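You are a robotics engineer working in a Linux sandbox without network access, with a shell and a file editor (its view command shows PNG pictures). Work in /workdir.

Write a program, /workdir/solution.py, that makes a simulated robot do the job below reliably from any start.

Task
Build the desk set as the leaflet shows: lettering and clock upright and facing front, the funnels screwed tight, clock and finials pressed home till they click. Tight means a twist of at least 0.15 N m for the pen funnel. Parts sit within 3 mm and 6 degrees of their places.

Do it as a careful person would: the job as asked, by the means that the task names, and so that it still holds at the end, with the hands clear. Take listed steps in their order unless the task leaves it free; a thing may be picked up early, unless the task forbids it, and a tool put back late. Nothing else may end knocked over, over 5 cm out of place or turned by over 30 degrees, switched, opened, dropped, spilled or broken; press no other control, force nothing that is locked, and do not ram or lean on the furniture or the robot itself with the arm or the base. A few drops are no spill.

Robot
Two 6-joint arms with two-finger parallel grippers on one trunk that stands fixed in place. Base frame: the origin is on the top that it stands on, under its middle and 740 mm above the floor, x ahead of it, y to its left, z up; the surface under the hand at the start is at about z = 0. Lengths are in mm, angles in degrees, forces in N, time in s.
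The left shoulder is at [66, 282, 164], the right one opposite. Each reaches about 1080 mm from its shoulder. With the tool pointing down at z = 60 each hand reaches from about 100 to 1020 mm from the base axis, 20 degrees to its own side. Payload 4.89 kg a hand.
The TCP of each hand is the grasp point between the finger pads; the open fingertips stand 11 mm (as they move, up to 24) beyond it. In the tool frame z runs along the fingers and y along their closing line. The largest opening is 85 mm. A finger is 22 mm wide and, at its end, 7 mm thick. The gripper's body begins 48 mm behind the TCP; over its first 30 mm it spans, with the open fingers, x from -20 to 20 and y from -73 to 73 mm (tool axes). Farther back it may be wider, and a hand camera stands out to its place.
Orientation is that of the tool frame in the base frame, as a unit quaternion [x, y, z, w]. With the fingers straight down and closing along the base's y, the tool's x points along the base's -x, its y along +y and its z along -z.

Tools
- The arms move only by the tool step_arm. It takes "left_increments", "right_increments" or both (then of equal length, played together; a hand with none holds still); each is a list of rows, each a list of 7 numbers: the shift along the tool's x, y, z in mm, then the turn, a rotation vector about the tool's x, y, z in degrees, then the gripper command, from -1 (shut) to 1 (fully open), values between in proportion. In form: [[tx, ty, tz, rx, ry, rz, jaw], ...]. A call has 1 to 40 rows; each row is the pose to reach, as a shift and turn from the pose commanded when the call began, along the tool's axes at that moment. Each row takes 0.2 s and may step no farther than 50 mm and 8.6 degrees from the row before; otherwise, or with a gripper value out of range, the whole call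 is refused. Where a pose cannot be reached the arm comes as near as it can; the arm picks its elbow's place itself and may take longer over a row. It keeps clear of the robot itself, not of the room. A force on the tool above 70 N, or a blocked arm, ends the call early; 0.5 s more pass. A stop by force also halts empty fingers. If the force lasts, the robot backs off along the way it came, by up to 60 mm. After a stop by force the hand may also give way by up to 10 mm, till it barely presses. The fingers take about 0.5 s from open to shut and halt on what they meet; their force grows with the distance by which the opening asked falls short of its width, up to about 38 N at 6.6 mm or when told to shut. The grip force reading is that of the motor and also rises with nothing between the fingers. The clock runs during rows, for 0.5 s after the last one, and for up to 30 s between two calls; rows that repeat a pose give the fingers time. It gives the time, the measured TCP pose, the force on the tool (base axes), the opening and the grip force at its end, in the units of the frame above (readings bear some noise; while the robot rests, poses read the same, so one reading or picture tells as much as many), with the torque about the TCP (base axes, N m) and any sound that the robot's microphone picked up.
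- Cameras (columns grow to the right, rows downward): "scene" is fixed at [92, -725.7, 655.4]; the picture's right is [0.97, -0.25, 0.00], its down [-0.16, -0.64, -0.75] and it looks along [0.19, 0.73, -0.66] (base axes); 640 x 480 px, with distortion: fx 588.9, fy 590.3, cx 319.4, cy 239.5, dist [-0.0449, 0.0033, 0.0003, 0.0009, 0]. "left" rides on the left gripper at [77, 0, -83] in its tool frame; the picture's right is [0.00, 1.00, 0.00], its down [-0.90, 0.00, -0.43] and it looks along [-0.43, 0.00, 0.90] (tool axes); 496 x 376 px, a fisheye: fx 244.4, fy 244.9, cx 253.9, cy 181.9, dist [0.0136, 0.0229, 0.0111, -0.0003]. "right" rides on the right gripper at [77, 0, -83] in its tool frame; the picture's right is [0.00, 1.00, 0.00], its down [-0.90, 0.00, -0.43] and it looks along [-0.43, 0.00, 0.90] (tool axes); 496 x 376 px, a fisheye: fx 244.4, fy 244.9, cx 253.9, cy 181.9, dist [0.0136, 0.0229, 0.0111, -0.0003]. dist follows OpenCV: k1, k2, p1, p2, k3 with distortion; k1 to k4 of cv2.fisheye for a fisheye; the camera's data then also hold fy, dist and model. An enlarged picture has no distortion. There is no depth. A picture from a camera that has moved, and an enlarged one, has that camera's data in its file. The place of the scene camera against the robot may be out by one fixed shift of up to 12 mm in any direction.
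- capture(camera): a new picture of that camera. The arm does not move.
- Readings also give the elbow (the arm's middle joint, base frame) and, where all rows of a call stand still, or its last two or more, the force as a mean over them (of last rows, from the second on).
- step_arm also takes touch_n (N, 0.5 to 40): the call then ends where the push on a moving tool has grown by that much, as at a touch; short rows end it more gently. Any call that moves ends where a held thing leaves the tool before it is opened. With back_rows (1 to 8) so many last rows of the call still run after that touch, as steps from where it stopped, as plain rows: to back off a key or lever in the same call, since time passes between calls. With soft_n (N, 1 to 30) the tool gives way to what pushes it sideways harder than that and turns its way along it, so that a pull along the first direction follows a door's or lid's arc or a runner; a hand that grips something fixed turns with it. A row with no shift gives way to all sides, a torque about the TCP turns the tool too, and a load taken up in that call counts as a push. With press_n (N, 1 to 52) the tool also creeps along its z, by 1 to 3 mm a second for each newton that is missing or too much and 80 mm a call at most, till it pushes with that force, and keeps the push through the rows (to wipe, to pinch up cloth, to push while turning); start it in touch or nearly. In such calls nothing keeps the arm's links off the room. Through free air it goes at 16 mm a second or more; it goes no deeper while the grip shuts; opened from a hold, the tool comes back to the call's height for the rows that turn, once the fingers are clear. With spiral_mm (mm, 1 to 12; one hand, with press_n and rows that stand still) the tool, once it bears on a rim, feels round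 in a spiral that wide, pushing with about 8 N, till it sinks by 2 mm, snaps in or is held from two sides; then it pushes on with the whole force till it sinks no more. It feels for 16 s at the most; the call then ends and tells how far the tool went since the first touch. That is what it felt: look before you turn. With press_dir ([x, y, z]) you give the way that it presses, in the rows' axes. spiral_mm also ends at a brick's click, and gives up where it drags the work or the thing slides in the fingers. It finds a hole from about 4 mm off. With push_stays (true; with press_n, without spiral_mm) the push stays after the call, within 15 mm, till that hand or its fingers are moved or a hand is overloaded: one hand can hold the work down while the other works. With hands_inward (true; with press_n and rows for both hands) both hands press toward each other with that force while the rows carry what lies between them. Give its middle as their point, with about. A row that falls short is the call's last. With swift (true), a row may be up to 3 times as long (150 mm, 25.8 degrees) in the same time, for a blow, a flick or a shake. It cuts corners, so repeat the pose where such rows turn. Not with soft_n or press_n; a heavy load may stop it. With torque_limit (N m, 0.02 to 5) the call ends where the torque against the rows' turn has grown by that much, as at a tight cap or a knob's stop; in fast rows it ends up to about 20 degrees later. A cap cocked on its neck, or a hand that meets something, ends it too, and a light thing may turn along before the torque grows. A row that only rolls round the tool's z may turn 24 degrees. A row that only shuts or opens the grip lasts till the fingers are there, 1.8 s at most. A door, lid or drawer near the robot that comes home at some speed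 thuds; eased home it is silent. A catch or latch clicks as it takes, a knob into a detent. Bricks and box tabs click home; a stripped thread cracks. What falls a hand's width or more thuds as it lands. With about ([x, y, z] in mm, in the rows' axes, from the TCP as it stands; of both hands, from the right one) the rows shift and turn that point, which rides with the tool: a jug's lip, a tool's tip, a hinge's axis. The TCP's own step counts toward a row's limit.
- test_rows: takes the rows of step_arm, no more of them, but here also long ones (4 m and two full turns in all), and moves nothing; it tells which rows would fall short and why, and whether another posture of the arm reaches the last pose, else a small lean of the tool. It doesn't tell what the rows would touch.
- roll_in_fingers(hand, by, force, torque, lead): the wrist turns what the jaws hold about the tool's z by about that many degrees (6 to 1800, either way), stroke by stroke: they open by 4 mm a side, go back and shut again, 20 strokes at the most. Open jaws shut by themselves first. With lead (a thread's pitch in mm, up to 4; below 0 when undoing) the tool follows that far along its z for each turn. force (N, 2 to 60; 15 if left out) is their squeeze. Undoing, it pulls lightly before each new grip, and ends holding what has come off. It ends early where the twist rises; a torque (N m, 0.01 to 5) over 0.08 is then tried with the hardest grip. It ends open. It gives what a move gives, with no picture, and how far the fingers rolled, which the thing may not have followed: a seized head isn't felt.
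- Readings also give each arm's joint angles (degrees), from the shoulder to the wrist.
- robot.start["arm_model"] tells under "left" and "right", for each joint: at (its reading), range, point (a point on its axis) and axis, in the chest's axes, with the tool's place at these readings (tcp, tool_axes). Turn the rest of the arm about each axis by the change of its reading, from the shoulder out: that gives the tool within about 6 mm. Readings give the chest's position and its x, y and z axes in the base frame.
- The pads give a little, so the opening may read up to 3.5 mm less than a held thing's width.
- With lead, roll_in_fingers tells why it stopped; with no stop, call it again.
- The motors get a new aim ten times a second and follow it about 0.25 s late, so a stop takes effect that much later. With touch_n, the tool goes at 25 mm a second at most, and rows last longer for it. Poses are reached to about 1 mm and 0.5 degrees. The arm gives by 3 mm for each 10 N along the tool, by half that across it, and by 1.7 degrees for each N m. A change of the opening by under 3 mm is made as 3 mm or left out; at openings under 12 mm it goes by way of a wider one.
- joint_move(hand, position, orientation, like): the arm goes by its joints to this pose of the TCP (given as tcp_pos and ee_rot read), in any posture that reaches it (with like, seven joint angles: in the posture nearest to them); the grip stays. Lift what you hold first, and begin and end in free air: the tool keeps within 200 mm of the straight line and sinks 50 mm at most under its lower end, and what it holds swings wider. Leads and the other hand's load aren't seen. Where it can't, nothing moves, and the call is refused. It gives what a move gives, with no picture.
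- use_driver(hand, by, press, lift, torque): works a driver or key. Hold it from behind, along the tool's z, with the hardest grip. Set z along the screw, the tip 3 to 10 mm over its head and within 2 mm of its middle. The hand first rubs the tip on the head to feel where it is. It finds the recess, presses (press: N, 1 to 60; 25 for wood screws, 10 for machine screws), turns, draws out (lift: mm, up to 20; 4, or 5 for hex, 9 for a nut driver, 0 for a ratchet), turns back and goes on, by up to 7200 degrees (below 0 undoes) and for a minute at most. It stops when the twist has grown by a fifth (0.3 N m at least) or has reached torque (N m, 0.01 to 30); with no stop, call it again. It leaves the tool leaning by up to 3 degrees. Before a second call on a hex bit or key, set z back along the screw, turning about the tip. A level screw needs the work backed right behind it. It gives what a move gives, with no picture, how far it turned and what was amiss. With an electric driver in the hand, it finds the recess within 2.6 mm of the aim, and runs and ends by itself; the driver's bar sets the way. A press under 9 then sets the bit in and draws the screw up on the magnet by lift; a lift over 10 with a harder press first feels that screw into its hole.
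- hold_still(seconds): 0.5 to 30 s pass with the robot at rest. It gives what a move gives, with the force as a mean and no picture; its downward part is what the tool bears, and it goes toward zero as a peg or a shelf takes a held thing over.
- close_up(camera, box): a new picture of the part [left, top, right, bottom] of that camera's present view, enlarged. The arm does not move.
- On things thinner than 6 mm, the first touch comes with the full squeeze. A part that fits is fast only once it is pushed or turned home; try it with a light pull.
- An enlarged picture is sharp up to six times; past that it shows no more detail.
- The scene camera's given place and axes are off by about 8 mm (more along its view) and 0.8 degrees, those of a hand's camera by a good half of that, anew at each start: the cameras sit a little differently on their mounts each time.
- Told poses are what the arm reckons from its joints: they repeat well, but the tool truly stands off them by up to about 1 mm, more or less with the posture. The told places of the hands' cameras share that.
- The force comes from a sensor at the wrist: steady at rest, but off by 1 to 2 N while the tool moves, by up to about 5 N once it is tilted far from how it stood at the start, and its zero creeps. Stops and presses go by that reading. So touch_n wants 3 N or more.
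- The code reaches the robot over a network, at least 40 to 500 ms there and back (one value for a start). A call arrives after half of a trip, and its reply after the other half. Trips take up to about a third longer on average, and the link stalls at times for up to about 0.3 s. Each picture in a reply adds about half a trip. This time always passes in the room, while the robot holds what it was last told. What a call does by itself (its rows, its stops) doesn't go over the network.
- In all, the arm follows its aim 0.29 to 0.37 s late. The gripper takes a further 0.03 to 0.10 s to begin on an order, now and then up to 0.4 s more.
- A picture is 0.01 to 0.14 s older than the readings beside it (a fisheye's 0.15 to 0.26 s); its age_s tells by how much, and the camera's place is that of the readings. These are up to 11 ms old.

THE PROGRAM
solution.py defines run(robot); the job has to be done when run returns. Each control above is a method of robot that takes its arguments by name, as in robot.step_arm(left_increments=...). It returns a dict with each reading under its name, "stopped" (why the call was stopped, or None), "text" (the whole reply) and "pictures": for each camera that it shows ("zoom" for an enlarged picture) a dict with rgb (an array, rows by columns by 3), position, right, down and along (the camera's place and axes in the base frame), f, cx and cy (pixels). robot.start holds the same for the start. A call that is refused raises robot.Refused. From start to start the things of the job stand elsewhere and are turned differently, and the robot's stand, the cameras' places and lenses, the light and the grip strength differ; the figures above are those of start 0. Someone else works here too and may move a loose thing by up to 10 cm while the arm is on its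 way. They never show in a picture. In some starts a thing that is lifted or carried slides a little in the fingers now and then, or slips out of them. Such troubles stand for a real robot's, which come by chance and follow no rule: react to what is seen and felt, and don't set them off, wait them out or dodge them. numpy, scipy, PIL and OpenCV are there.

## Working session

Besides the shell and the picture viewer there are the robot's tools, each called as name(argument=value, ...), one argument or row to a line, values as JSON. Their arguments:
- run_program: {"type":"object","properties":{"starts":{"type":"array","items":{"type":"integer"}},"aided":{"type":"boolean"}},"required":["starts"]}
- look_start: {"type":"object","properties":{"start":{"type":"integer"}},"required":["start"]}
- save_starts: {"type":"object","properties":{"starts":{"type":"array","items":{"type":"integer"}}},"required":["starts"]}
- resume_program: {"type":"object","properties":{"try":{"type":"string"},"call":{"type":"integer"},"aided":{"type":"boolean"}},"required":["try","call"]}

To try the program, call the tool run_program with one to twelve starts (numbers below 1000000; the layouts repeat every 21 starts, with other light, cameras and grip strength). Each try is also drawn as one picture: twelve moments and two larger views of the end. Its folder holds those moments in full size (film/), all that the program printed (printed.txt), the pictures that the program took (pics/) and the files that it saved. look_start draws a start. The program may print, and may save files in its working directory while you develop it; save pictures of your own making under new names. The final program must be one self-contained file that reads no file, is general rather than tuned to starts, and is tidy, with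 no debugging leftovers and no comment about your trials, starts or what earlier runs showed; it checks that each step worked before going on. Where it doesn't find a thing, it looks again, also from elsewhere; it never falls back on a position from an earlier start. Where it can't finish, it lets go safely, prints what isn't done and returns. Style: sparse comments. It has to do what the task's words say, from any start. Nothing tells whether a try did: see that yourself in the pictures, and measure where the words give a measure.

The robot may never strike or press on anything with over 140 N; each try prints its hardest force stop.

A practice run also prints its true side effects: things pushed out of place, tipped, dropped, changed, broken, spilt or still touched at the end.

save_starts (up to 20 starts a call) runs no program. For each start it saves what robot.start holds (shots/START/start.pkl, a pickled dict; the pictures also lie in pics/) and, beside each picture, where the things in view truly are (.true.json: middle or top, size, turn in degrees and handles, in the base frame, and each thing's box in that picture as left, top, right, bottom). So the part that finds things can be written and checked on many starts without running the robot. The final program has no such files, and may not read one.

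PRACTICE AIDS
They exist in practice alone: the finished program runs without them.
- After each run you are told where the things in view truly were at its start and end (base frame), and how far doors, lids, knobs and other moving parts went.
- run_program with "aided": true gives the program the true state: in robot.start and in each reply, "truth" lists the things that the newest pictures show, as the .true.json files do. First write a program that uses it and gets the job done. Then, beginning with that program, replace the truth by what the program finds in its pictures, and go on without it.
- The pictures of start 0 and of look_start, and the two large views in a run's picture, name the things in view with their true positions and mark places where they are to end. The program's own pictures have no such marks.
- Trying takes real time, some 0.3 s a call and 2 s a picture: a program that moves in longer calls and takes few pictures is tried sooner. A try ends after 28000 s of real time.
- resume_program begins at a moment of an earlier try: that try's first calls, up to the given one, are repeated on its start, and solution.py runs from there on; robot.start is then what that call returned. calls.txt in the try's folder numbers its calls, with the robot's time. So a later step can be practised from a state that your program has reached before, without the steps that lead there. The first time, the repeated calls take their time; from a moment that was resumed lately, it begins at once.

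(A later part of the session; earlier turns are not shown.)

```bash
cd /workdir && ls dev runs | head -120 && wc -l dev/p[0-9]_*.py
```

```text
dev:
an4.py
an5.py
brief.sh
build.sh
ck.py
dims.py
ed.py
fake.py
load.py
mont.py
ov.py
p0_dbg.py
p1_core.py
p2_arm.py
p3_view.py
p4_kinds.py
p4_sight.py
p4_tfind.py
p5_space.py
p6_plan.py
p7_work.py
p8_dbg.py
resume.sh
show.py
tclock.py
tfind.py
tplan.py
tplan2.py
tplan3.py
why.py
x1.py
x2.py
x3.py
x4.py
x5.py
x6.py
x7.py
x8.py
x9.py
x_a.py
x_sign.py
xlib.py
xlib2.py

runs:
002_start1
003_start3
004_start3
005_start3
006_start3
007_start3
008_start3
009_start3
010_start3
011_start13
011_start3
012_start13
012_start3
013_start12
013_start16
013_start17
013_start5
013_start7
013_start8
014_start16
014_start17
015_start3
016_start3
017_start3
018_start3
019_start3
020_start3
021_start3
022_start3
023_start3
024_start3
025_start3
026_start0
027_start0
027_start1
028_start14
028_start2
028_start5
028_start8
029_start10
029_start11
029_start12
029_start4
029_start5
029_start6
029_start7
029_start9
030_start0
031_start12
031_start4
031_start7
031_start9
032_start12
033_start12
034_start13
034_start15
034_start16
034_start17
035_start15
036_start15
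037_start15
    55 dev/p0_dbg.py
    96 dev/p1_core.py
   229 dev/p2_arm.py
   102 dev/p3_view.py
   239 dev/p4_kinds.py
   220 dev/p4_sight.py
   233 dev/p4_tfind.py
   183 dev/p5_space.py
   281 dev/p6_plan.py
   799 dev/p7_work.py
     5 dev/p8_dbg.py
  2442 total
```

```bash
cd /workdir && cat dev/p6_plan.py
```

```text
# ---------------------------------------------------------------- choosing hands and grips

class Place:
    """Where a part belongs on the base, on which earlier parts it rests, and how deep it goes in along its way."""

    def __init__(self, kind, pose, depth, hosts=(), way=-Z, sunk=TOP):
        self.kind, self.pose, self.depth, self.hosts, self.way, self.sunk = kind, pose, depth, hosts, way, sunk
        self.standoff = depth + (STANDOFF if way[2] else 8)
        self.thing = None

    def goal(self, base):
        """The part's pose as its hosts stand now."""
        if len(self.hosts) == 2:
            a, b = (apply(host.thing.T, (5, 0, 52)) for host in self.hosts)
            return upright((a + b) / 2 - self.depth * Z, np.degrees(np.arctan2(*(b - a)[1::-1])))
        if self.hosts:
            host = self.hosts[0]
            mouth = apply(inv(host.pose), self.pose[:3, 3] - self.depth * self.way)
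            if self.kind.round and self.way[2]:
                return moved(base.T @ self.pose, apply(host.thing.T, mouth) - apply(base.T @ host.pose, mouth))
            return host.thing.T @ inv(host.pose) @ self.pose
        return base.T @ self.pose


def places():
    """The leaflet's steps, in their order."""
    case = Place(CASE, shift(*CASE_AT, TOP - 10), 10)
    clock = Place(CLOCK, case.pose @ CLOCK_IN_CASE, 7.5, [case], Y)
    pillars = [Place(PILLAR, upright((*at, TOP - 12), 180 * (at[0] > 0)), 12) for at in PILLARS_AT]
    sign = Place(SIGN, shift(0, PILLARS_AT[0][1], TOP + 4), 36, pillars)
    finials = [Place(FINIAL, pillar.pose @ shift(z=52), 6, [pillar]) for pillar in pillars]
    rosettes = [Place(ROSETTE, shift(*at, TOP), STUD_TOP - TOP) for at in STUDS_AT]
    funnels = [Place(FUNNEL, shift(*at, TOP + 9), STUD_TOP - TOP - 9) for at in STUDS_AT]
    pens = [Place(PEN, funnel.pose @ shift(z=15), 45, [funnel], sunk=TOP + 69) for funnel in funnels]
    return [case, clock, *pillars, sign, *finials, *rosettes, *funnels, *pens]


class Load:
    def __init__(self, thing, pose, width, point):
        self.thing, self.pose, self.width, self.point = thing, pose, width, point
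        self.unsure, self.attempts = False, 0

    def grip(self):
        grip = Grip(self.point, self.width, 0, 0)
        grip.tool = inv(self.pose)
        return grip

    def beads(self):
        return carried(self.pose, self.thing.kind.beads)


class Move:
    """One carry: to the part's place (spun about its own axis), or else to a resting pose, let go with a lean from that."""

    def __init__(self, hand, grip, spare, spin=np.eye(4), rest=None, lean=None):
        self.hand, self.grip, self.spare, self.spin, self.rest, self.lean = hand, grip, spare, spin, rest, lean


SPARES, RELEASE, STANDOFF, APPROACH, RETREAT = (16, 9), 9, 30, 55, 25
TOPPLES = [(30, 2), (50, 2), (62, 3), (68, 4), (70, 8)]


def shifted(poses, offsets):
    """Each pose with each of the offsets added to its position."""
    poses = np.repeat(poses[:, None], len(offsets), 1)
    poses[..., :3, 3] += offsets
    return poses


def effort(space, tools, width, spare, out, back=RETREAT, loose=False):
    """How awkward it is to take or leave a part at each tool pose; infinite where it can't be done.

    The part goes in or out by the shift out. A loose one may also come back the way the hand went.
    """
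    cost = np.full(len(tools), np.inf)
    some = np.flatnonzero(space.slack(tools, width + spare) > 0)
    if len(some):
        backs = space.slack(tools[some, None] @ np.array([shift(z=-d) for d in (10, back / 2, back)]), min(width + spare, OPEN))
        lifts = space.slack(shifted(tools[some], np.outer((0, 0.5, 1), out)), width)
        q = space.arm.joints(tools[some])
        limit = np.minimum(q - JOINT_RANGE[:, 0], JOINT_RANGE[:, 1] - q).min(1)
        strain = np.maximum(0, 14 - backs[:, -1]) + np.maximum(0, 20 - limit) / 2
        cost[some] = np.where(backs.min(1) > 0, strain + np.where(lifts.min(1) > 0, 0, 8 if loose else np.inf), np.inf)
    return cost


def way_out(thing):
    """The lift that frees a part from where it stands."""
    if thing.sunk > thing.T[2, 3]:
        return thing.T[:3, 2] * (thing.sunk - thing.T[2, 3] + STANDOFF)
    return Z * (STANDOFF + 10)


def takes(space, thing, grips):
    """The grips by which a hand can take the thing, as (cost, grip, spare opening)."""
    best = {}
    for width, (k, spare) in itertools.product({g.width for g in grips}, enumerate(SPARES)):
        some = [g for g in grips if g.width == width and g not in best and (thing.T @ g.tool)[2, 2] < -0.3]
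        if some:
            costs = effort(space, thing.T @ np.array([g.tool for g in some]), width, spare, way_out(thing), APPROACH, not thing.seat)
            best.update({g: (cost + g.cost + 6 * k, g, spare) for cost, g in zip(costs, some) if cost < np.inf})
    return list(best.values())


def fittings(space, place, base, grips):
    """For each grip with which a hand can fit the part: the costs and the spins about the part's axis."""
    goal, out = place.goal(base), -base.T[:3, :3] @ place.way * place.standoff
    spins = np.array([turn(Z, a) for a in ANY_ROLL] if place.kind.round and place.way[2] else [np.eye(4)])
    found, alike = {}, {}
    for grip in grips:
        roll = turn(Z, yaw_of(grip.tool @ turn(Z, 90))) if len(spins) > 1 else np.eye(4)
        key = np.round(inv(roll) @ grip.tool, 2).tobytes().replace(np.float64(-0.0).tobytes(), np.float64(0).tobytes())
        if key not in alike:
            alike[key] = effort(space, goal @ spins @ inv(roll) @ grip.tool, grip.width, place.kind.release, out)
        if alike[key].min() < np.inf:
            found[grip] = alike[key] + 2 * (place.kind is FUNNEL) * np.isinf(alike[key]).sum(), spins @ inv(roll)
    return found


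def prop_poses():
    """Poses, in the case's frame, at which shut fingers touch its back, and how far from the clock's axis they do."""
    fingers, poses, misses = finger_beads(0), [], []
    leans = [(0, 0), *itertools.product(range(-90, 91, 30), (12, 25, 40, 55))]
    for (x, z), (side, tilt), roll in itertools.product(((0, 60), (0, 80), (13, 80), (-13, 80)), leans, range(0, 360, 45)):
        T = shift(x, 0, z) @ turn(Z, side) @ turn(X, -tilt) @ DOWN @ turn(Z, roll) @ shift(z=3 - tip(0))
        behind = carried(T, fingers)
        behind = behind[(np.abs(behind[:, 0]) < 29 + behind[:, 3]) & (behind[:, 2] < 89 + behind[:, 3])]
        x, y, z, radius = behind[np.argmin(behind[:, 1] - behind[:, 3])]
        if abs(x) < 22:
            poses.append(moved(T, Y * (11 + radius - y)))
            misses.append(np.hypot(2 * x, z - 60))
    return np.array(poses), np.array(misses)


def props(cell, hand, case, tools):
    """For each of the hand's poses at the clock, the other hand's poses behind the case, as (cost, pose), best first."""
    helper = cell.other(hand)
    poses, misses = prop_poses()
    poses, back = case.T @ poses, case.T[:3, 1]
    slack = cell.space(helper, [case]).slack(shifted(poses, np.outer((0, 3), back)), 0).min(1)
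    poses, slack, misses = poses[slack > 0], slack[slack > 0], misses[slack > 0]
    q = helper.arm.joints(poses)
    limit = np.minimum(q - JOINT_RANGE[:, 0], JOINT_RANGE[:, 1] - q).min(1)
    strain = np.maximum(0, 12 - slack) + np.maximum(0, 20 - limit) / 2 + 5 * (1 + poses[:, :3, 2] @ back) + misses / 5
    found, arms = [], arm_beads(helper, q, 0)
    for tool in tools:
        gaps = gap_between(arms, arm_beads(hand, hand.arm.joints(tool), 45)) - ARM_GAP if len(poses) else slack
        costs = strain + np.maximum(0, 10 - gaps) + 8 * np.maximum(0, 1 - gaps)
        found.append([(costs[k], poses[k]) for k in np.argsort(costs) if gaps[k] > -7])
    return found


def pressings(cell, hand, place, grips):
    """As fittings, for the clock: only the grips that leave the other hand room behind the case."""
    fits = fittings(cell.space(hand, cell.loose(CLOCK)), place, cell.base, grips)
    backings = props(cell, hand, place.hosts[0].thing, [place.goal(cell.base) @ grip.tool for grip in fits])
    return {grip: (costs + found[0][0], spins) for (grip, (costs, spins)), found in zip(fits.items(), backings) if found}


def roomy(cell, T, limit):
    """Whether, with the base at this pose, the two hands could press the clock in with no more than so much strain."""
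    trial, (case, clock, *_) = copy(cell), places()
    trial.base, case.thing = Thing(BASE, T), Thing(CASE, T @ case.pose)
    trial.things = [trial.base, case.thing] + [t for t in cell.things if t.kind not in (BASE, CASE)]
    return any(costs.min() + grip.cost < limit for hand in cell.hands
               for grip, (costs, _) in pressings(trial, hand, clock, CLOCK.grips).items())


def drags(cell):
    """Small clear moves of the base to where there is room for the clock, as (hand, tool poses in the case's socket)."""
    base = cell.base
    blocks = TRUNK + feet(cell) + [b for t in cell.things if base not in (t, t.seat) for b in t.blocks()]
    shifts = [0 * X] + [40 * heading(a) for a in range(0, 360, 45)]
    options = sorted(itertools.product((0, 13, -13, 25, -25, 50, -50), shifts), key=lambda o: abs(o[0]) ** 1.2 + np.linalg.norm(o[1]))
    for angle, way in options[1:]:
        path = np.array([base.T] + line(base.T, moved(base.T, way) @ turn(Z, angle + 3 * np.sign(angle)), 4, 2))
        beads = carried(path, BASE.beads)
        gaps, rear = block_gap(blocks, beads), beads[..., 0].min(1)
        if gaps.min() < min(gaps[0] - 1, 10) or rear.min() < min(rear[0], PLAN[0, 0, 0] + 20):
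            continue
        holds = [(hand, path @ grip.tool) for hand in cell.hands for grip in SOCKET_GRIPS]
        costs = [effort(cell.space(hand, [base]), tools, SOCKET_WIDTH, 0, 40 * Z).max() for hand, tools in holds]
        if min(costs) < np.inf and roomy(cell, moved(base.T, way) @ turn(Z, angle), 25):
            yield holds[int(np.argmin(costs))]


def feet(cell, radius=80):
    return [rod(radius, 0, 200, *(hand.arm.foot * hand.arm.mirror)[:2]) for hand in cell.hands]


def free_spots(cell, thing):
    """Bare places on the table, the roomiest near the thing first."""
    spots = np.array([(x, y, 20.0, 0) for x in range(130, 520, 26) for y in range(-420, 421, 26)])
    blocks = TRUNK + [b for t in cell.things if t is not thing for b in t.blocks()] + feet(cell, 110)
    room = block_gap(blocks, spots[:, None], 90.0) - thing.kind.radius / 2
    order = np.argsort(0.12 * np.linalg.norm(spots[:, :2] - thing.middle[:2], axis=1) - room)
    chosen = []
    for spot in spots[order][room[order] > 22, :3] * [1, 1, 0]:
        if all(np.linalg.norm(spot - other) > 45 for other in chosen):
            chosen.append(spot)
    return chosen[:14]


def laying(kind, rest, grip):
    """The lean from a resting pose with which this grip can leave the part, or None. A disc may topple onto its back."""
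    leans = [np.eye(4)]
    if kind in (CLOCK, ROSETTE) and rest[2, 2] > 0.999:
        side = unit(grip.tool[:3, 2] * [-1, -1, 0])
        for angle, drop in TOPPLES:
            cos, sin, _ = heading(angle)
            leans.append(moved(kind.resting(cos * Z + sin * side), drop * Z - kind.high[0] * (1 - cos) * side))
    for lean in leans:
        tool = rest @ lean @ grip.tool
        palm, fingers = (block_gap([TABLE], carried(tool, spheres)) for spheres in (PALM, finger_beads(grip.width)))
        if tool[2, 2] < -0.3 and palm > 6.5 and fingers > 0.45:
            return lean
    return None


def plan(cell, thing, place, prefer=None):
    """The next carry that brings the thing to its place or nearer to that, with its cost; None if there is none."""
    kind = thing.kind
    spaces = {hand: cell.space(hand, [thing]) for hand in cell.hands}
    present = [thing.holder.held.grip()] if thing.holder else []
    grips = kind.grips + (present if present and (thing.holder.held.attempts < 2 or kind is SIGN) else [])
    fits = {hand: pressings(cell, hand, place, grips) if kind is CLOCK else fittings(space, place, cell.base, grips)
            for hand, space in spaces.items()}

    def swing(hand, A, B):
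        return np.linalg.norm((hand.arm.joints(A) - hand.arm.joints(B)) * LEVERS, axis=-1) / 150

    def dislike(hand, grip):
        return 15 * cell.tried.count((hand, grip)) + 12 * (prefer not in (None, hand))

    def ways_to_hold(hand, part, grips):
        if part.holder:
            return [(0, grip, RELEASE) for grip in present if grip in grips and hand is part.holder]
        return takes(spaces[hand], part, [grip for grip in grips if grip not in present])

    def direct(part):
        moves = []
        for hand in cell.hands:
            for cost, grip, spare in ways_to_hold(hand, part, list(fits[hand])):
                costs, spins = fits[hand][grip]
                costs = costs + np.nan_to_num(swing(hand, part.T @ grip.tool, place.goal(cell.base) @ spins @ grip.tool))
                cost += dislike(hand, grip) * (part is thing) + np.linalg.norm(part.middle - hand.arm.foot * hand.arm.mirror) / 200
                moves.append((cost + costs.min(), Move(hand, grip, spare, spins[costs.argmin()])))
        return min(moves, key=lambda m: m[0], default=(np.inf, None))

    def turnable(part):
        return min([cost for hand in cell.hands for cost, _, _ in takes(spaces[hand], part, righting)], default=np.inf), None

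    best = direct(thing)
    if best[0] < (np.inf if present else 45):
        return best
    holds = [(hand, *take) for hand in cell.hands for take in ways_to_hold(hand, thing, kind.turning + kind.grips + present)]
    ready = next((rest for rest in kind.rests if rest[2, 2] > 0.999), kind.rests[0])
    for rest, onward in [(ready, direct)] + [(rest, turnable) for rest in kind.rests if rest[2, 2] < 0.1][:1]:
        if onward is turnable:
            righting = [grip for grip in kind.turning + kind.grips if laying(kind, np.eye(4), grip) is not None]
        lays = [(cost + dislike(hand, grip) + 30 * (1 - lean[2, 2]), hand, grip, spare, lean)
                for hand, cost, grip, spare in holds if (lean := laying(kind, rest, grip)) is not None]
        for spot in free_spots(cell, thing):
            poses, ways = np.array([upright(spot, yaw) @ rest for yaw in range(0, 360, 20)]), []
            for cost, hand, grip, spare, lean in sorted(lays, key=lambda lay: lay[0])[:6]:
                tools = poses @ lean @ grip.tool
                costs = effort(spaces[hand], tools, grip.width, RELEASE, STANDOFF * Z)
                costs += cost + np.nan_to_num(swing(hand, thing.T @ grip.tool, tools))
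                ways += [(c, k, Move(hand, grip, spare, rest=poses[k], lean=lean)) for k, c in enumerate(costs) if c < np.inf]
            after = {}
            for cost, k, move in sorted(ways, key=lambda w: w[0]):
                if k not in after and len(after) < (2 if kind.round and kind is not CLOCK and onward is direct else 9):
                    after[k] = onward(Thing(kind, poses[k]))[0]
                    best = min(best, (cost + after[k], move), key=lambda b: b[0])
            if best[0] < 35:
                break
        if best[1]:
            return best[0] + (50 if onward is direct else 100), best[1]
    return best
```

```bash
cd /workdir && cat dev/p7_work.py | head -420
```

```text
# ---------------------------------------------------------------- looking round

SURVEY = [((440, 260, 340), 0), ((330, 40, 340), 0), ((190, 150, 340), 10)]
WIDER_SURVEY = [((480, 440, 380), 0), ((470, 60, 380), -10), ((300, 300, 360), 15), ((210, 40, 380), 25)]
TILES = [(20, 15, 220, 215), (153, 15, 353, 215), (285, 15, 485, 215)]
FINE = (3, 2, 1.2, 0.8, 0.6)


def extent(thing, margin, T=None):
    return apply(thing.T if T is None else T, cuboid(thing.kind.low - margin, thing.kind.high + margin))


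def tour(cell, stops):
    views = []
    for hand, side in zip(cell.hands, (1, -1)):
        taken = []
        for (x, y, z), tilt in stops:
            try:
                cell.travel(hand, shift(x, side * y, z) @ turn(Y, tilt) @ DOWN, None if hand.held else OPEN)
            except Trouble:
                continue
            taken += [snap(hand, box=box) for box in TILES]
        if hand.white is None and taken:
            hand.white = table_colour(taken)
        views += taken
        for v in taken: keep(v, 'survey')  # dbg
    return views


def vantage(cell, hand, point, tool, aside, rise=60):
    """Takes the hand, turned as near to this tool pose as it can be, to see the point from so far aside of straight on."""
    options = np.array(list(itertools.product((0, 35, 80, 130), (0, 25, -25, 55, -55, 90, -90, 135, -135, 180), (0, 20, -20))))
    poses = np.array([frame(point) @ turn(Z, yaw) @ frame(R=tool[:3, :3]) @ turn(Y, lean) @ shift(aside - 77, 0, -rise - more)
                      for more, yaw, lean in options])
    width, load = (hand.held.width, hand.held.beads()) if hand.held else (OPEN, None)
    slack = cell.space(hand).slack(poses, width, load)
    order = np.argsort(np.abs(options) @ (1, 1, 6) + 6 * np.maximum(0, 14 - slack))
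    for pose in poses[order][slack[order] > 6][:3]:
        try:
            return cell.travel(hand, pose, None if hand.held else OPEN)
        except Trouble:
            continue
    raise Trouble(f'the {hand.name} hand finds no place to look from')


def calibrate_lenses(cell):
    middle, area = apply(cell.base.T, (0, 0, TOP)), plate(0, 2, TOP, 64, 50)
    for hand in cell.hands:
        facing = np.degrees(np.arctan2(*(middle - hand.arm.foot * hand.arm.mirror)[1::-1]))
        views, space = [], cell.space(hand)
        shots = [(-130, 0, 0), (-45, 0, 60), (45, 0, -60), (130, 0, 0), (0, 20, 0), (0, -15, 0),
                 (-85, 0, 0), (85, 0, 0), (0, 0, 0), (-40, -20, 0), (40, -20, 0), (180, 0, 0), (180, 20, 0)]
        for k, (yaw, tilt, side) in enumerate(shots):
            R = turn(Z, facing + yaw) @ turn(Y, tilt) @ DOWN
            ray = apply(R, (-0.15, side / 250, 1))
            pose = moved(R, middle + ray * 260 / ray[2] - apply(R, LENS[:3, 3]))
            if len(views) < 6 and space.slack(pose, OPEN) > 0:
                try:
                    cell.travel(hand, pose, OPEN)
                except Trouble:
                    continue
                views.append(snap(hand, apply(cell.base.T, area)))
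        cell.base.T = calibrate(hand, cell.base, views)
        hand.calibrated = True
        log('lens', hand.name, len(views), untwist(inv(LENS) @ hand.lens), cell.base.T[:3, 3], yaw_of(cell.base.T))  # dbg


def move_base(cell, T):
    for thing in cell.things:
        if thing.seat is cell.base:
            thing.T = T @ inv(cell.base.T) @ thing.T
    cell.base.T = T


def survey(cell, steps):
    """Finds the base, the stands and every part that is neither fitted nor held."""
    views = []
    for stops in SURVEY, WIDER_SURVEY:
        views += tour(cell, stops)
        T = find_base(views, cell.base)
        if T is None:
            continue
        cell.base = cell.base or Thing(BASE, T)
        move_base(cell, T)
        if not all(hand.calibrated for hand in cell.hands):
            cell.things = [cell.base]
            calibrate_lenses(cell)
        if stops is SURVEY:
            inspect(cell, steps)
        held = [hand.held.thing for hand in cell.hands if hand.held]
        seated = [t for t in cell.things if t.seat is cell.base and t.sunk > 0 and t not in cell.mirages]
        things = [cell.base, *held, *seated]
        wanted = without([place.kind for place in steps], things)
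        for thing in find_stands(views, cell.things):
            if thing.kind.fixture or thing.kind in wanted and doubts(thing, cell.mirages) < 2:
                things.append(thing)
                wanted = without(wanted, [thing])
        leaflet = find_leaflet(views, cell.base) or next((t for t in cell.things if t.kind is LEAFLET), None)
        things += [leaflet] if leaflet else []
        parts = find_parts(wanted, views, things, cell.mirages)
        cell.things, cell.fixed = things + parts, [] if leaflet else UNSEEN[1:]
        orient_board(cell.things)
        log('found', [(t.kind.name, *t.middle.round().astype(int).tolist()) for t in cell.things if not t.fitted], 'missing', [k.name for k in without(wanted, parts)])  # dbg
        if leaflet and not without(wanted, parts):
            return
    if not cell.base:
        raise Lost('the base is nowhere to be seen')


def without(kinds, things):
    """The kinds, less one for each of the things."""
    return list((Counter(kinds) - Counter(thing.kind for thing in things)).elements())


def leeway(thing, settled):
    if thing.sunk > thing.T[2, 3]:
        lean = 3 if thing.kind is PEN else 0.7
        return 2, 2, 0.4, lean, lean, 2
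    return (2, 2, 0.4, 0.2, 0.2, 4) if settled else (3, 3, 2, 6, 6, 10)


def identify(thing, views, things):
    """Turns a part of symmetrical outline so that its marks match the views; returns whether that is certain."""
    kind = thing.kind
    if kind is CLOCK:
        def red(T):
            return max(sampled(v.mask(RED), v, T, [[(0, 13, 17), (-1, 15.5, 17), (1, 15.5, 17)]]).mean() for v in views)

        thing.T = max((thing.T @ turn(Z, a) for a in range(0, 360, 3)), key=red)
        return red(thing.T) > 120
    if len(kind.twins) < 2:
        return True
    poses = [fit(Thing(kind, thing.T, thing.sunk), [v], (1, 1, 0.1, 0.1, 0.1, 1), things, FINE)[0] for v in views]
    scores = [sum(mark_seen(kind, T @ twin, v) for T, v in zip(poses, views)) for twin in kind.twins]
    scores[0] += 1.2 * thing.oriented
    log('  marks', np.round(scores, 2))  # dbg
    thing.T = thing.T @ kind.twins[int(np.argmax(scores))]
    second, best = sorted(scores)[-2:]
    return best - second > 1.0


def examine(cell, hand, thing, tool):
    """Looks closely at a loose part and corrects its pose; returns the views."""
    kind, others = thing.kind, [t for t in cell.things if t is not thing]
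    top = np.r_[thing.middle[:2], extent(thing, 0)[:, 2].max()]
    yaw = yaw_of(thing.T) + 90 if kind is SIGN else np.degrees(np.arctan2(-tool[0, 1], tool[1, 1]))
    views = []

    def look(turned, aside):
        vantage(cell, hand, top, turn(Z, yaw + turned) @ DOWN, aside)
        views.append(snap(hand, extent(thing, 12)))
        keep(views[-1], f'{kind.name}', [thing])  # dbg

    def worth(guess):
        guess.T, share = fit(guess, views, np.array(leeway(guess, False)) * (2, 2, 1, 1, 1, 1), others, (7, 5) + FINE)
        level = thing.sunk < 0 or abs(guess.T[2, 3] - thing.T[2, 3]) < 2.5
        return level * share * (1 if kind is SIGN else min(1, 0.3 + agreement(guess, views))), guess

    look(0, 0)
    look(0, 77)
    guesses = [worth(Thing(kind, thing.T, thing.sunk))]
    if thing.sunk < 0 and (guesses[0][0] < 0.7 or kind is not CASE and abs(thing.T[2, 2]) < 0.95):
        found = sorted(candidates(kind, views, others), key=lambda c: -c[0])[:3]
        guesses += [worth(guess) for _, guess in found if np.linalg.norm(guess.middle - thing.middle) < 25]
    score, guess = max(guesses, key=lambda g: g[0])
    log('  examined', kind.name, hand.name, [round(g[0], 2) for g in guesses], guess.middle - thing.middle)  # dbg
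    if score < 0.4:
        cell.mirages.append(thing)
        raise Lost(f'the {kind.name} is not where it was')
    thing.T, thing.oriented = guess.T, thing.oriented and guess is guesses[0][1]
    for turned in (180, 90, 270, None):
        thing.oriented = identify(thing, views, others)
        if thing.oriented or turned is None or kind in (PILLAR, CASE, CLOCK) and thing.T[2, 2] < 0.5:
            break
        look(turned, 100)
    thing.settled = thing.sunk < 0 and settle(thing, others)
    thing.T, share = fit(thing, views, leeway(thing, thing.settled), others, FINE)
    log('  at', thing.middle, 'axis', thing.T[:3, 2], 'yaw %.1f' % yaw_of(thing.T), 'share %.2f' % share, thing.settled)  # dbg
    return views


# ---------------------------------------------------------------- taking and putting

CLICK, PITCH, TIGHT = 'snap', 1.0, 0.25
HOME, ASKEW, GONE, UNCLEAR = range(4)


def feel(hand, goal, touch=6.0, pace=2.0, fast=0.0):
    """Goes straight to the goal, the first mm of it faster, and stops at a touch; returns how much of the way is left."""
    way = goal[:3, 3] - hand.T[:3, 3]
    fast = np.clip(fast, 0, np.linalg.norm(way) - pace)
    middle = moved(goal, unit(way) * fast - way)
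    why = hand.play((line(hand.T, middle, 5.0, 2) if fast > 0 else []) + line(middle, goal, pace, 2), touch_n=touch)
    left = (goal[:3, 3] - hand.T[:3, 3]) @ unit(way)
    log('  feel', why, 'left %.2f' % left, 'off', untwist(inv(goal) @ hand.T), 'F', hand.read('force'), hand.sounds)  # dbg
    return left


def let_go(hand, width, back=RETREAT):
    if hand.held:
        thing = hand.held.thing
        thing.T, thing.holder, hand.held = hand.T @ hand.held.pose, None, None
    hand.jaws(min(width, OPEN))
    hand.move(hand.T @ shift(z=-back), step=15)


def between_fingers(kind, grip):
    """How far the part reaches into the gripper, from the fingertips."""
    points = apply(inv(grip.tool), kind.points)
    return tip(grip.width) - min(points[np.abs(points[:, 0]) < 30, 2], default=0)


def take(cell, move, thing, views):
    hand, grip, kind = move.hand, move.grip, thing.kind
    inside = between_fingers(kind, grip)
    back = max(inside + 15, 40)
    cell.tried.append((hand, grip))
    cell.travel(hand, thing.T @ grip.tool @ shift(z=-back), grip.width + move.spare, [thing.T @ grip.tool])
    views = views + [snap(hand, extent(thing, 6))]
    keep(views[-1], f'{kind.name} pre', [thing])  # dbg
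    if fit(thing, views[-1:], leeway(thing, thing.settled), cell.things, FINE)[1] < (0.2 if kind is SIGN else 0.35):
        raise Lost(f'the {kind.name} has moved')
    before = thing.T  # dbg
    thing.T, share = fit(thing, views, leeway(thing, thing.settled), cell.things, FINE)
    log('  pre-grasp', untwist(inv(before) @ thing.T), 'share %.2f' % share)  # dbg
    goal = thing.T @ grip.tool
    out = way_out(thing)
    if not thing.seat and cell.space(hand, [thing]).slack(shifted(goal[None], np.outer((0.5, 1), out)), grip.width).min() < 2:
        out = 3 * Z - np.linalg.norm(out) * goal[:3, 2]
    if not hand.reaches(goal, moved(goal, out)):
        raise Trouble(f'the {hand.name} arm can\'t take the {kind.name} that way')
    hand.move(goal @ shift(z=-inside - 4), step=15)
    if feel(hand, goal, fast=inside - 2) > 1.5:
        hand.move(goal @ shift(z=-back), step=15)
        raise Trouble(f'a finger met something at the {kind.name}')
    width = hand.jaws(0)
    log('  width', width, hand.read('grasp_force'), 'F', hand.read('force'))  # dbg
    pose = squared(inv(hand.T) @ thing.T, grip)
    closed = max(grip.width - 4.5, EMPTY) < width < grip.width + 2.5
    if not closed or hand.move(moved(hand.T, out), step=5, touch_n=9) or hand.width < EMPTY:
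        log('  not taken', hand.reply['stopped'], hand.width)  # dbg
        let_go(hand, grip.width + move.spare, back)
        raise Trouble(f'the {kind.name} did not come with the fingers')
    hand.held, thing.holder = Load(thing, pose, grip.width, grip.point), hand
    thing.sunk, thing.seat = -50.0, None


def squared(pose, grip):
    """The part's pose in the hand once the pads have centred it and turned it parallel to them."""
    error = untwist(pose @ grip.tool)
    return twist(error * [1, 0, 1, 0, 1, 0]) @ inv(grip.tool)


def check_load(hand, view):
    """Corrects the pose of the held part. Only if that fits clearly better is it taken to have slid or swung."""
    load, kind = hand.held, hand.held.thing.kind
    thing, axes, before = load.thing, view.tool[:3, :3], view.tool @ load.pose
    pads = frame(apply(before, load.point))

    def found(swing, spread, reaches, handicap):
        thing.T = pads @ turn(axes[:, 1], swing) @ inv(pads) @ before
        if kind is SIGN:
            spread = np.multiply(spread, (2, 1, 0.01, 1, 1, 5))
        thing.T, share = fit(thing, [view], spread, (), reaches, axes)
        if kind is CLOCK and identify(thing, [view], ()):
            thing.T, share = fit(thing, [view], (0.2, 0.2, 0.2, 0.2, 0.2, 8), (), FINE, thing.T[:3, :3])
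        return share - handicap, np.linalg.norm(apply(thing.T, kind.points) - apply(before, kind.points), axis=1).max(), thing.T

    fits = [found(0, (0.4, 0.2, 0.3, 0.1, 0.1, 0.1), FINE, 0), found(0, (0.4, 0.2, 3, 0.5, 3, 0.5), FINE, 0.08)]
    if max(share for share, _, _ in fits) < 0.6 or fits[0][1] > 1.5 or fits[1][1] > 3:
        swings = (0, 15, -15) if kind is SIGN else (0, 20, -20, 45, -45, 90, -90, 135, -135)
        fits += [found(a, (1.2, 0.6, 9, 1.5, 9, 1.5), WIDE + FINE, 0.1 + abs(a) / 1500) for a in swings]
    share, slid, T = max(fits, key=lambda f: f[0])
    log('  load', np.r_[axes.T @ (apply(T, load.point) - pads[:3, 3]), rotvec(inv(view.tool) @ T @ inv(load.pose))], 'shares', np.array([f[0] for f in fits[:3]]), hand.width)  # dbg
    load.unsure = share < 0.25
    thing.T = before if load.unsure else T
    load.pose = inv(view.tool) @ thing.T
    if load.unsure or slid > 5:
        raise Trouble(f'the {kind.name} slid in the fingers')


def lay_down(cell, move, thing):
    hand, pose = move.hand, move.rest @ move.lean
    goal = pose @ inv(hand.held.pose)
    cell.travel(hand, moved(goal, STANDOFF * Z), None, [goal])
    view = snap(hand, np.vstack([extent(thing, 8, hand.T @ hand.held.pose), extent(thing, 0, pose)]))
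    check_load(hand, view)
    keep(view, f'{thing.kind.name} lay', [thing])  # dbg
    goal = pose @ inv(hand.held.pose)
    hand.move(moved(goal, 8 * Z), step=10)
    feel(hand, moved(goal, -0.6 * Z), 4.0)
    let_go(hand, move.grip.width + RELEASE)
    thing.T = thing.T @ inv(move.lean)
    thing.T = moved(thing.T, Z * (move.rest[2, 3] - thing.T[2, 3]))


def make_room(cell):
    """Where the arms would be in each other's way at the clock, drags the base a little; returns whether it did."""
    busy = any(hand.held for hand in cell.hands) or any(t.seat is cell.base and t.sunk > 0 for t in cell.things)
    hand, tools = (None, None) if busy or roomy(cell, cell.base.T, 40) else next(drags(cell), (None, None))
    if hand is None:
        return False
    cell.travel(hand, moved(tools[0], 40 * Z), SOCKET_WIDTH, tools[[0, -1]])
    known = cell.base.T
    refit_base(cell, [snap(hand, extent(cell.base, 0))])
    tools = cell.base.T @ inv(known) @ tools
    hand.move(moved(tools[0], 10 * Z), step=10)
    if feel(hand, tools[0]) < 2:
        why = hand.play([*tools[1:], tools[-2]], touch_n=30)
        log('  dragged', why, hand.read('force'), hand.read('wrist_torque'))  # dbg
    cell.base.T = hand.T @ inv(tools[0]) @ cell.base.T
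    hand.move(moved(hand.T, 40 * Z), step=8)
    return True


def refit_base(cell, views):
    """Corrects the base's pose by the last of the views; the earlier ones move with it."""
    scope = 1 if len(views) == 1 else 0.4
    T, share = fit(cell.base, views[-1:], (2 * scope, 2 * scope, 0.4, 0.05, 0.05, 0.7 * scope), cell.things, (5,) + FINE)
    log('  base', untwist(inv(cell.base.T) @ T), 'share %.2f' % share)  # dbg
    T = upright(T[:3, 3], yaw_of(T))
    for view in views[:-1]:
        view.tool = T @ inv(cell.base.T) @ view.tool
    move_base(cell, T)
    return share


def refit_seat(cell, place, views):
    """Corrects the pose of the base and of the parts that the next one goes into."""
    shares = [refit_base(cell, views)]
    for host in place.hosts:
        host.thing.T = cell.base.T @ host.pose
        host.thing.T, share = fit(host.thing, views, (0.3, 0.3, 0.2, 1, 1, 1), cell.things, FINE)
        log('  host', untwist(inv(cell.base.T @ host.pose) @ host.thing.T), 'share %.2f' % share)  # dbg
        shares.append(share)
    if max(shares[1:] or shares) < 0.35:
        raise Lost(f'the seat of the {place.kind.name} is not where it was')


def bring(cell, move, thing, place):
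    """Carries the part to just before its place and measures both; returns the tool pose that seats it, and the way in."""
    hand, way = move.hand, cell.base.T[:3, :3] @ place.way

    def seated():
        return place.goal(cell.base) @ move.spin @ inv(hand.held.pose)

    mouth = place.goal(cell.base)[:3, 3] - place.depth * way
    area = mouth + cuboid(*np.outer((-1, 1), (thing.kind.radius * 0.6 + 14,) * 2 + (12,)))
    area = np.vstack([area] + [extent(host.thing, 3) for host in place.hosts])
    bottom = apply(hand.held.pose, thing.kind.points)[:, 2].max()
    vantage(cell, hand, mouth, seated(), 5, bottom + 35)
    views = [snap(hand, area)]
    if thing.kind is CLOCK:
        check_load(hand, snap(hand, extent(thing, 8, hand.T @ hand.held.pose)))
    keep(views[-1], f'{thing.kind.name} seat', cell.things)  # dbg
    refit_seat(cell, place, views)
    cell.travel(hand, moved(seated(), -way * place.standoff), None, [seated()])
    views.append(snap(hand, np.vstack([area, extent(thing, 5, hand.T @ hand.held.pose)])))
    check_load(hand, views[-1])
    refit_seat(cell, place, views)
    keep(views[-1], f'{thing.kind.name} near', cell.things)  # dbg
    if not hand.reaches(moved(seated(), 2 * way)):
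        raise Trouble(f'the {hand.name} arm can\'t fit the {thing.kind.name} that way')
    return seated(), way, views


def short_of(hand, goal, way):
    return (goal[:3, 3] - hand.T[:3, 3]) @ way


def approach(hand, place, goal, way):
    """Brings the part to 2 mm before its mouth; returns the push that the sensor reads there in free air."""
    for gap in (6, 2):
        why = hand.move(moved(goal, -way * (place.depth + gap)), step=8)
        log('  above', untwist(inv(moved(goal, -way * (place.depth + gap))) @ hand.T))  # dbg
        if why:
            raise Trouble(f'the hand was stopped before the seat: {why}')
    return -hand.read('force') @ way


def push(hand, way, newtons, rows=8, **options):
    return hand.play([hand.T] * rows, press_n=float(max(newtons, 1)), press_dir=(way @ hand.T[:3, :3]).tolist(), **options)


def slide_in(hand, place, goal, way, catch=0.0):
    """Lets the part slide under a light push that gives way sideways, till it is so near its seat or stuck."""
    tare, before, searched = approach(hand, place, goal, way), np.inf, False
    while (left := short_of(hand, goal, way)) > catch + 1.5:
        if left < before - 1:
            why = push(hand, way, tare + 9, int(7 + left / 3), soft_n=1)
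        elif left > max(place.depth - 2.5, catch + 2) and not searched:
            why, searched = push(hand, way, tare + 9, spiral_mm=3), True
        else:
            break
        before = left
        log('  slid', why, searched, 'short %.2f' % short_of(hand, goal, way), untwist(inv(goal) @ hand.T), 'F', hand.read('force'), hand.sounds)  # dbg
    if left > catch + 3:
        raise Trouble(f'the {place.kind.name} does not go in')
    return tare


def together(cell, shifts):
    """Shifts both hands at once, slowly; returns whether both got there."""
    n, rows = int(max(map(np.linalg.norm, shifts.values())) / 0.6) + 1, {}
    for hand, v in shifts.items():
        rows.update(hand.rows([moved(hand.T, v * min(k / n, 1)) for k in range(1, n + 3)], hand.asked))
    reply = cell.robot.step_arm(**rows)
    return not any([hand.note(reply) for hand in shifts])


def press_clock(cell, hand, place, goal, way):
    """The other hand backs the case while this one presses the clock till it clicks."""
    helper, known = cell.other(hand), len(hand.refused)

    def backs(pose):
        try:
            return cell.drive(helper, moved(pose, 3 * way + 30 * Z), 0) and not helper.move(moved(pose, 3 * way), step=6, touch_n=5) \
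                and helper.reaches(moved(pose, -3 * way)) and hand.reaches(moved(goal, 5 * way))
```

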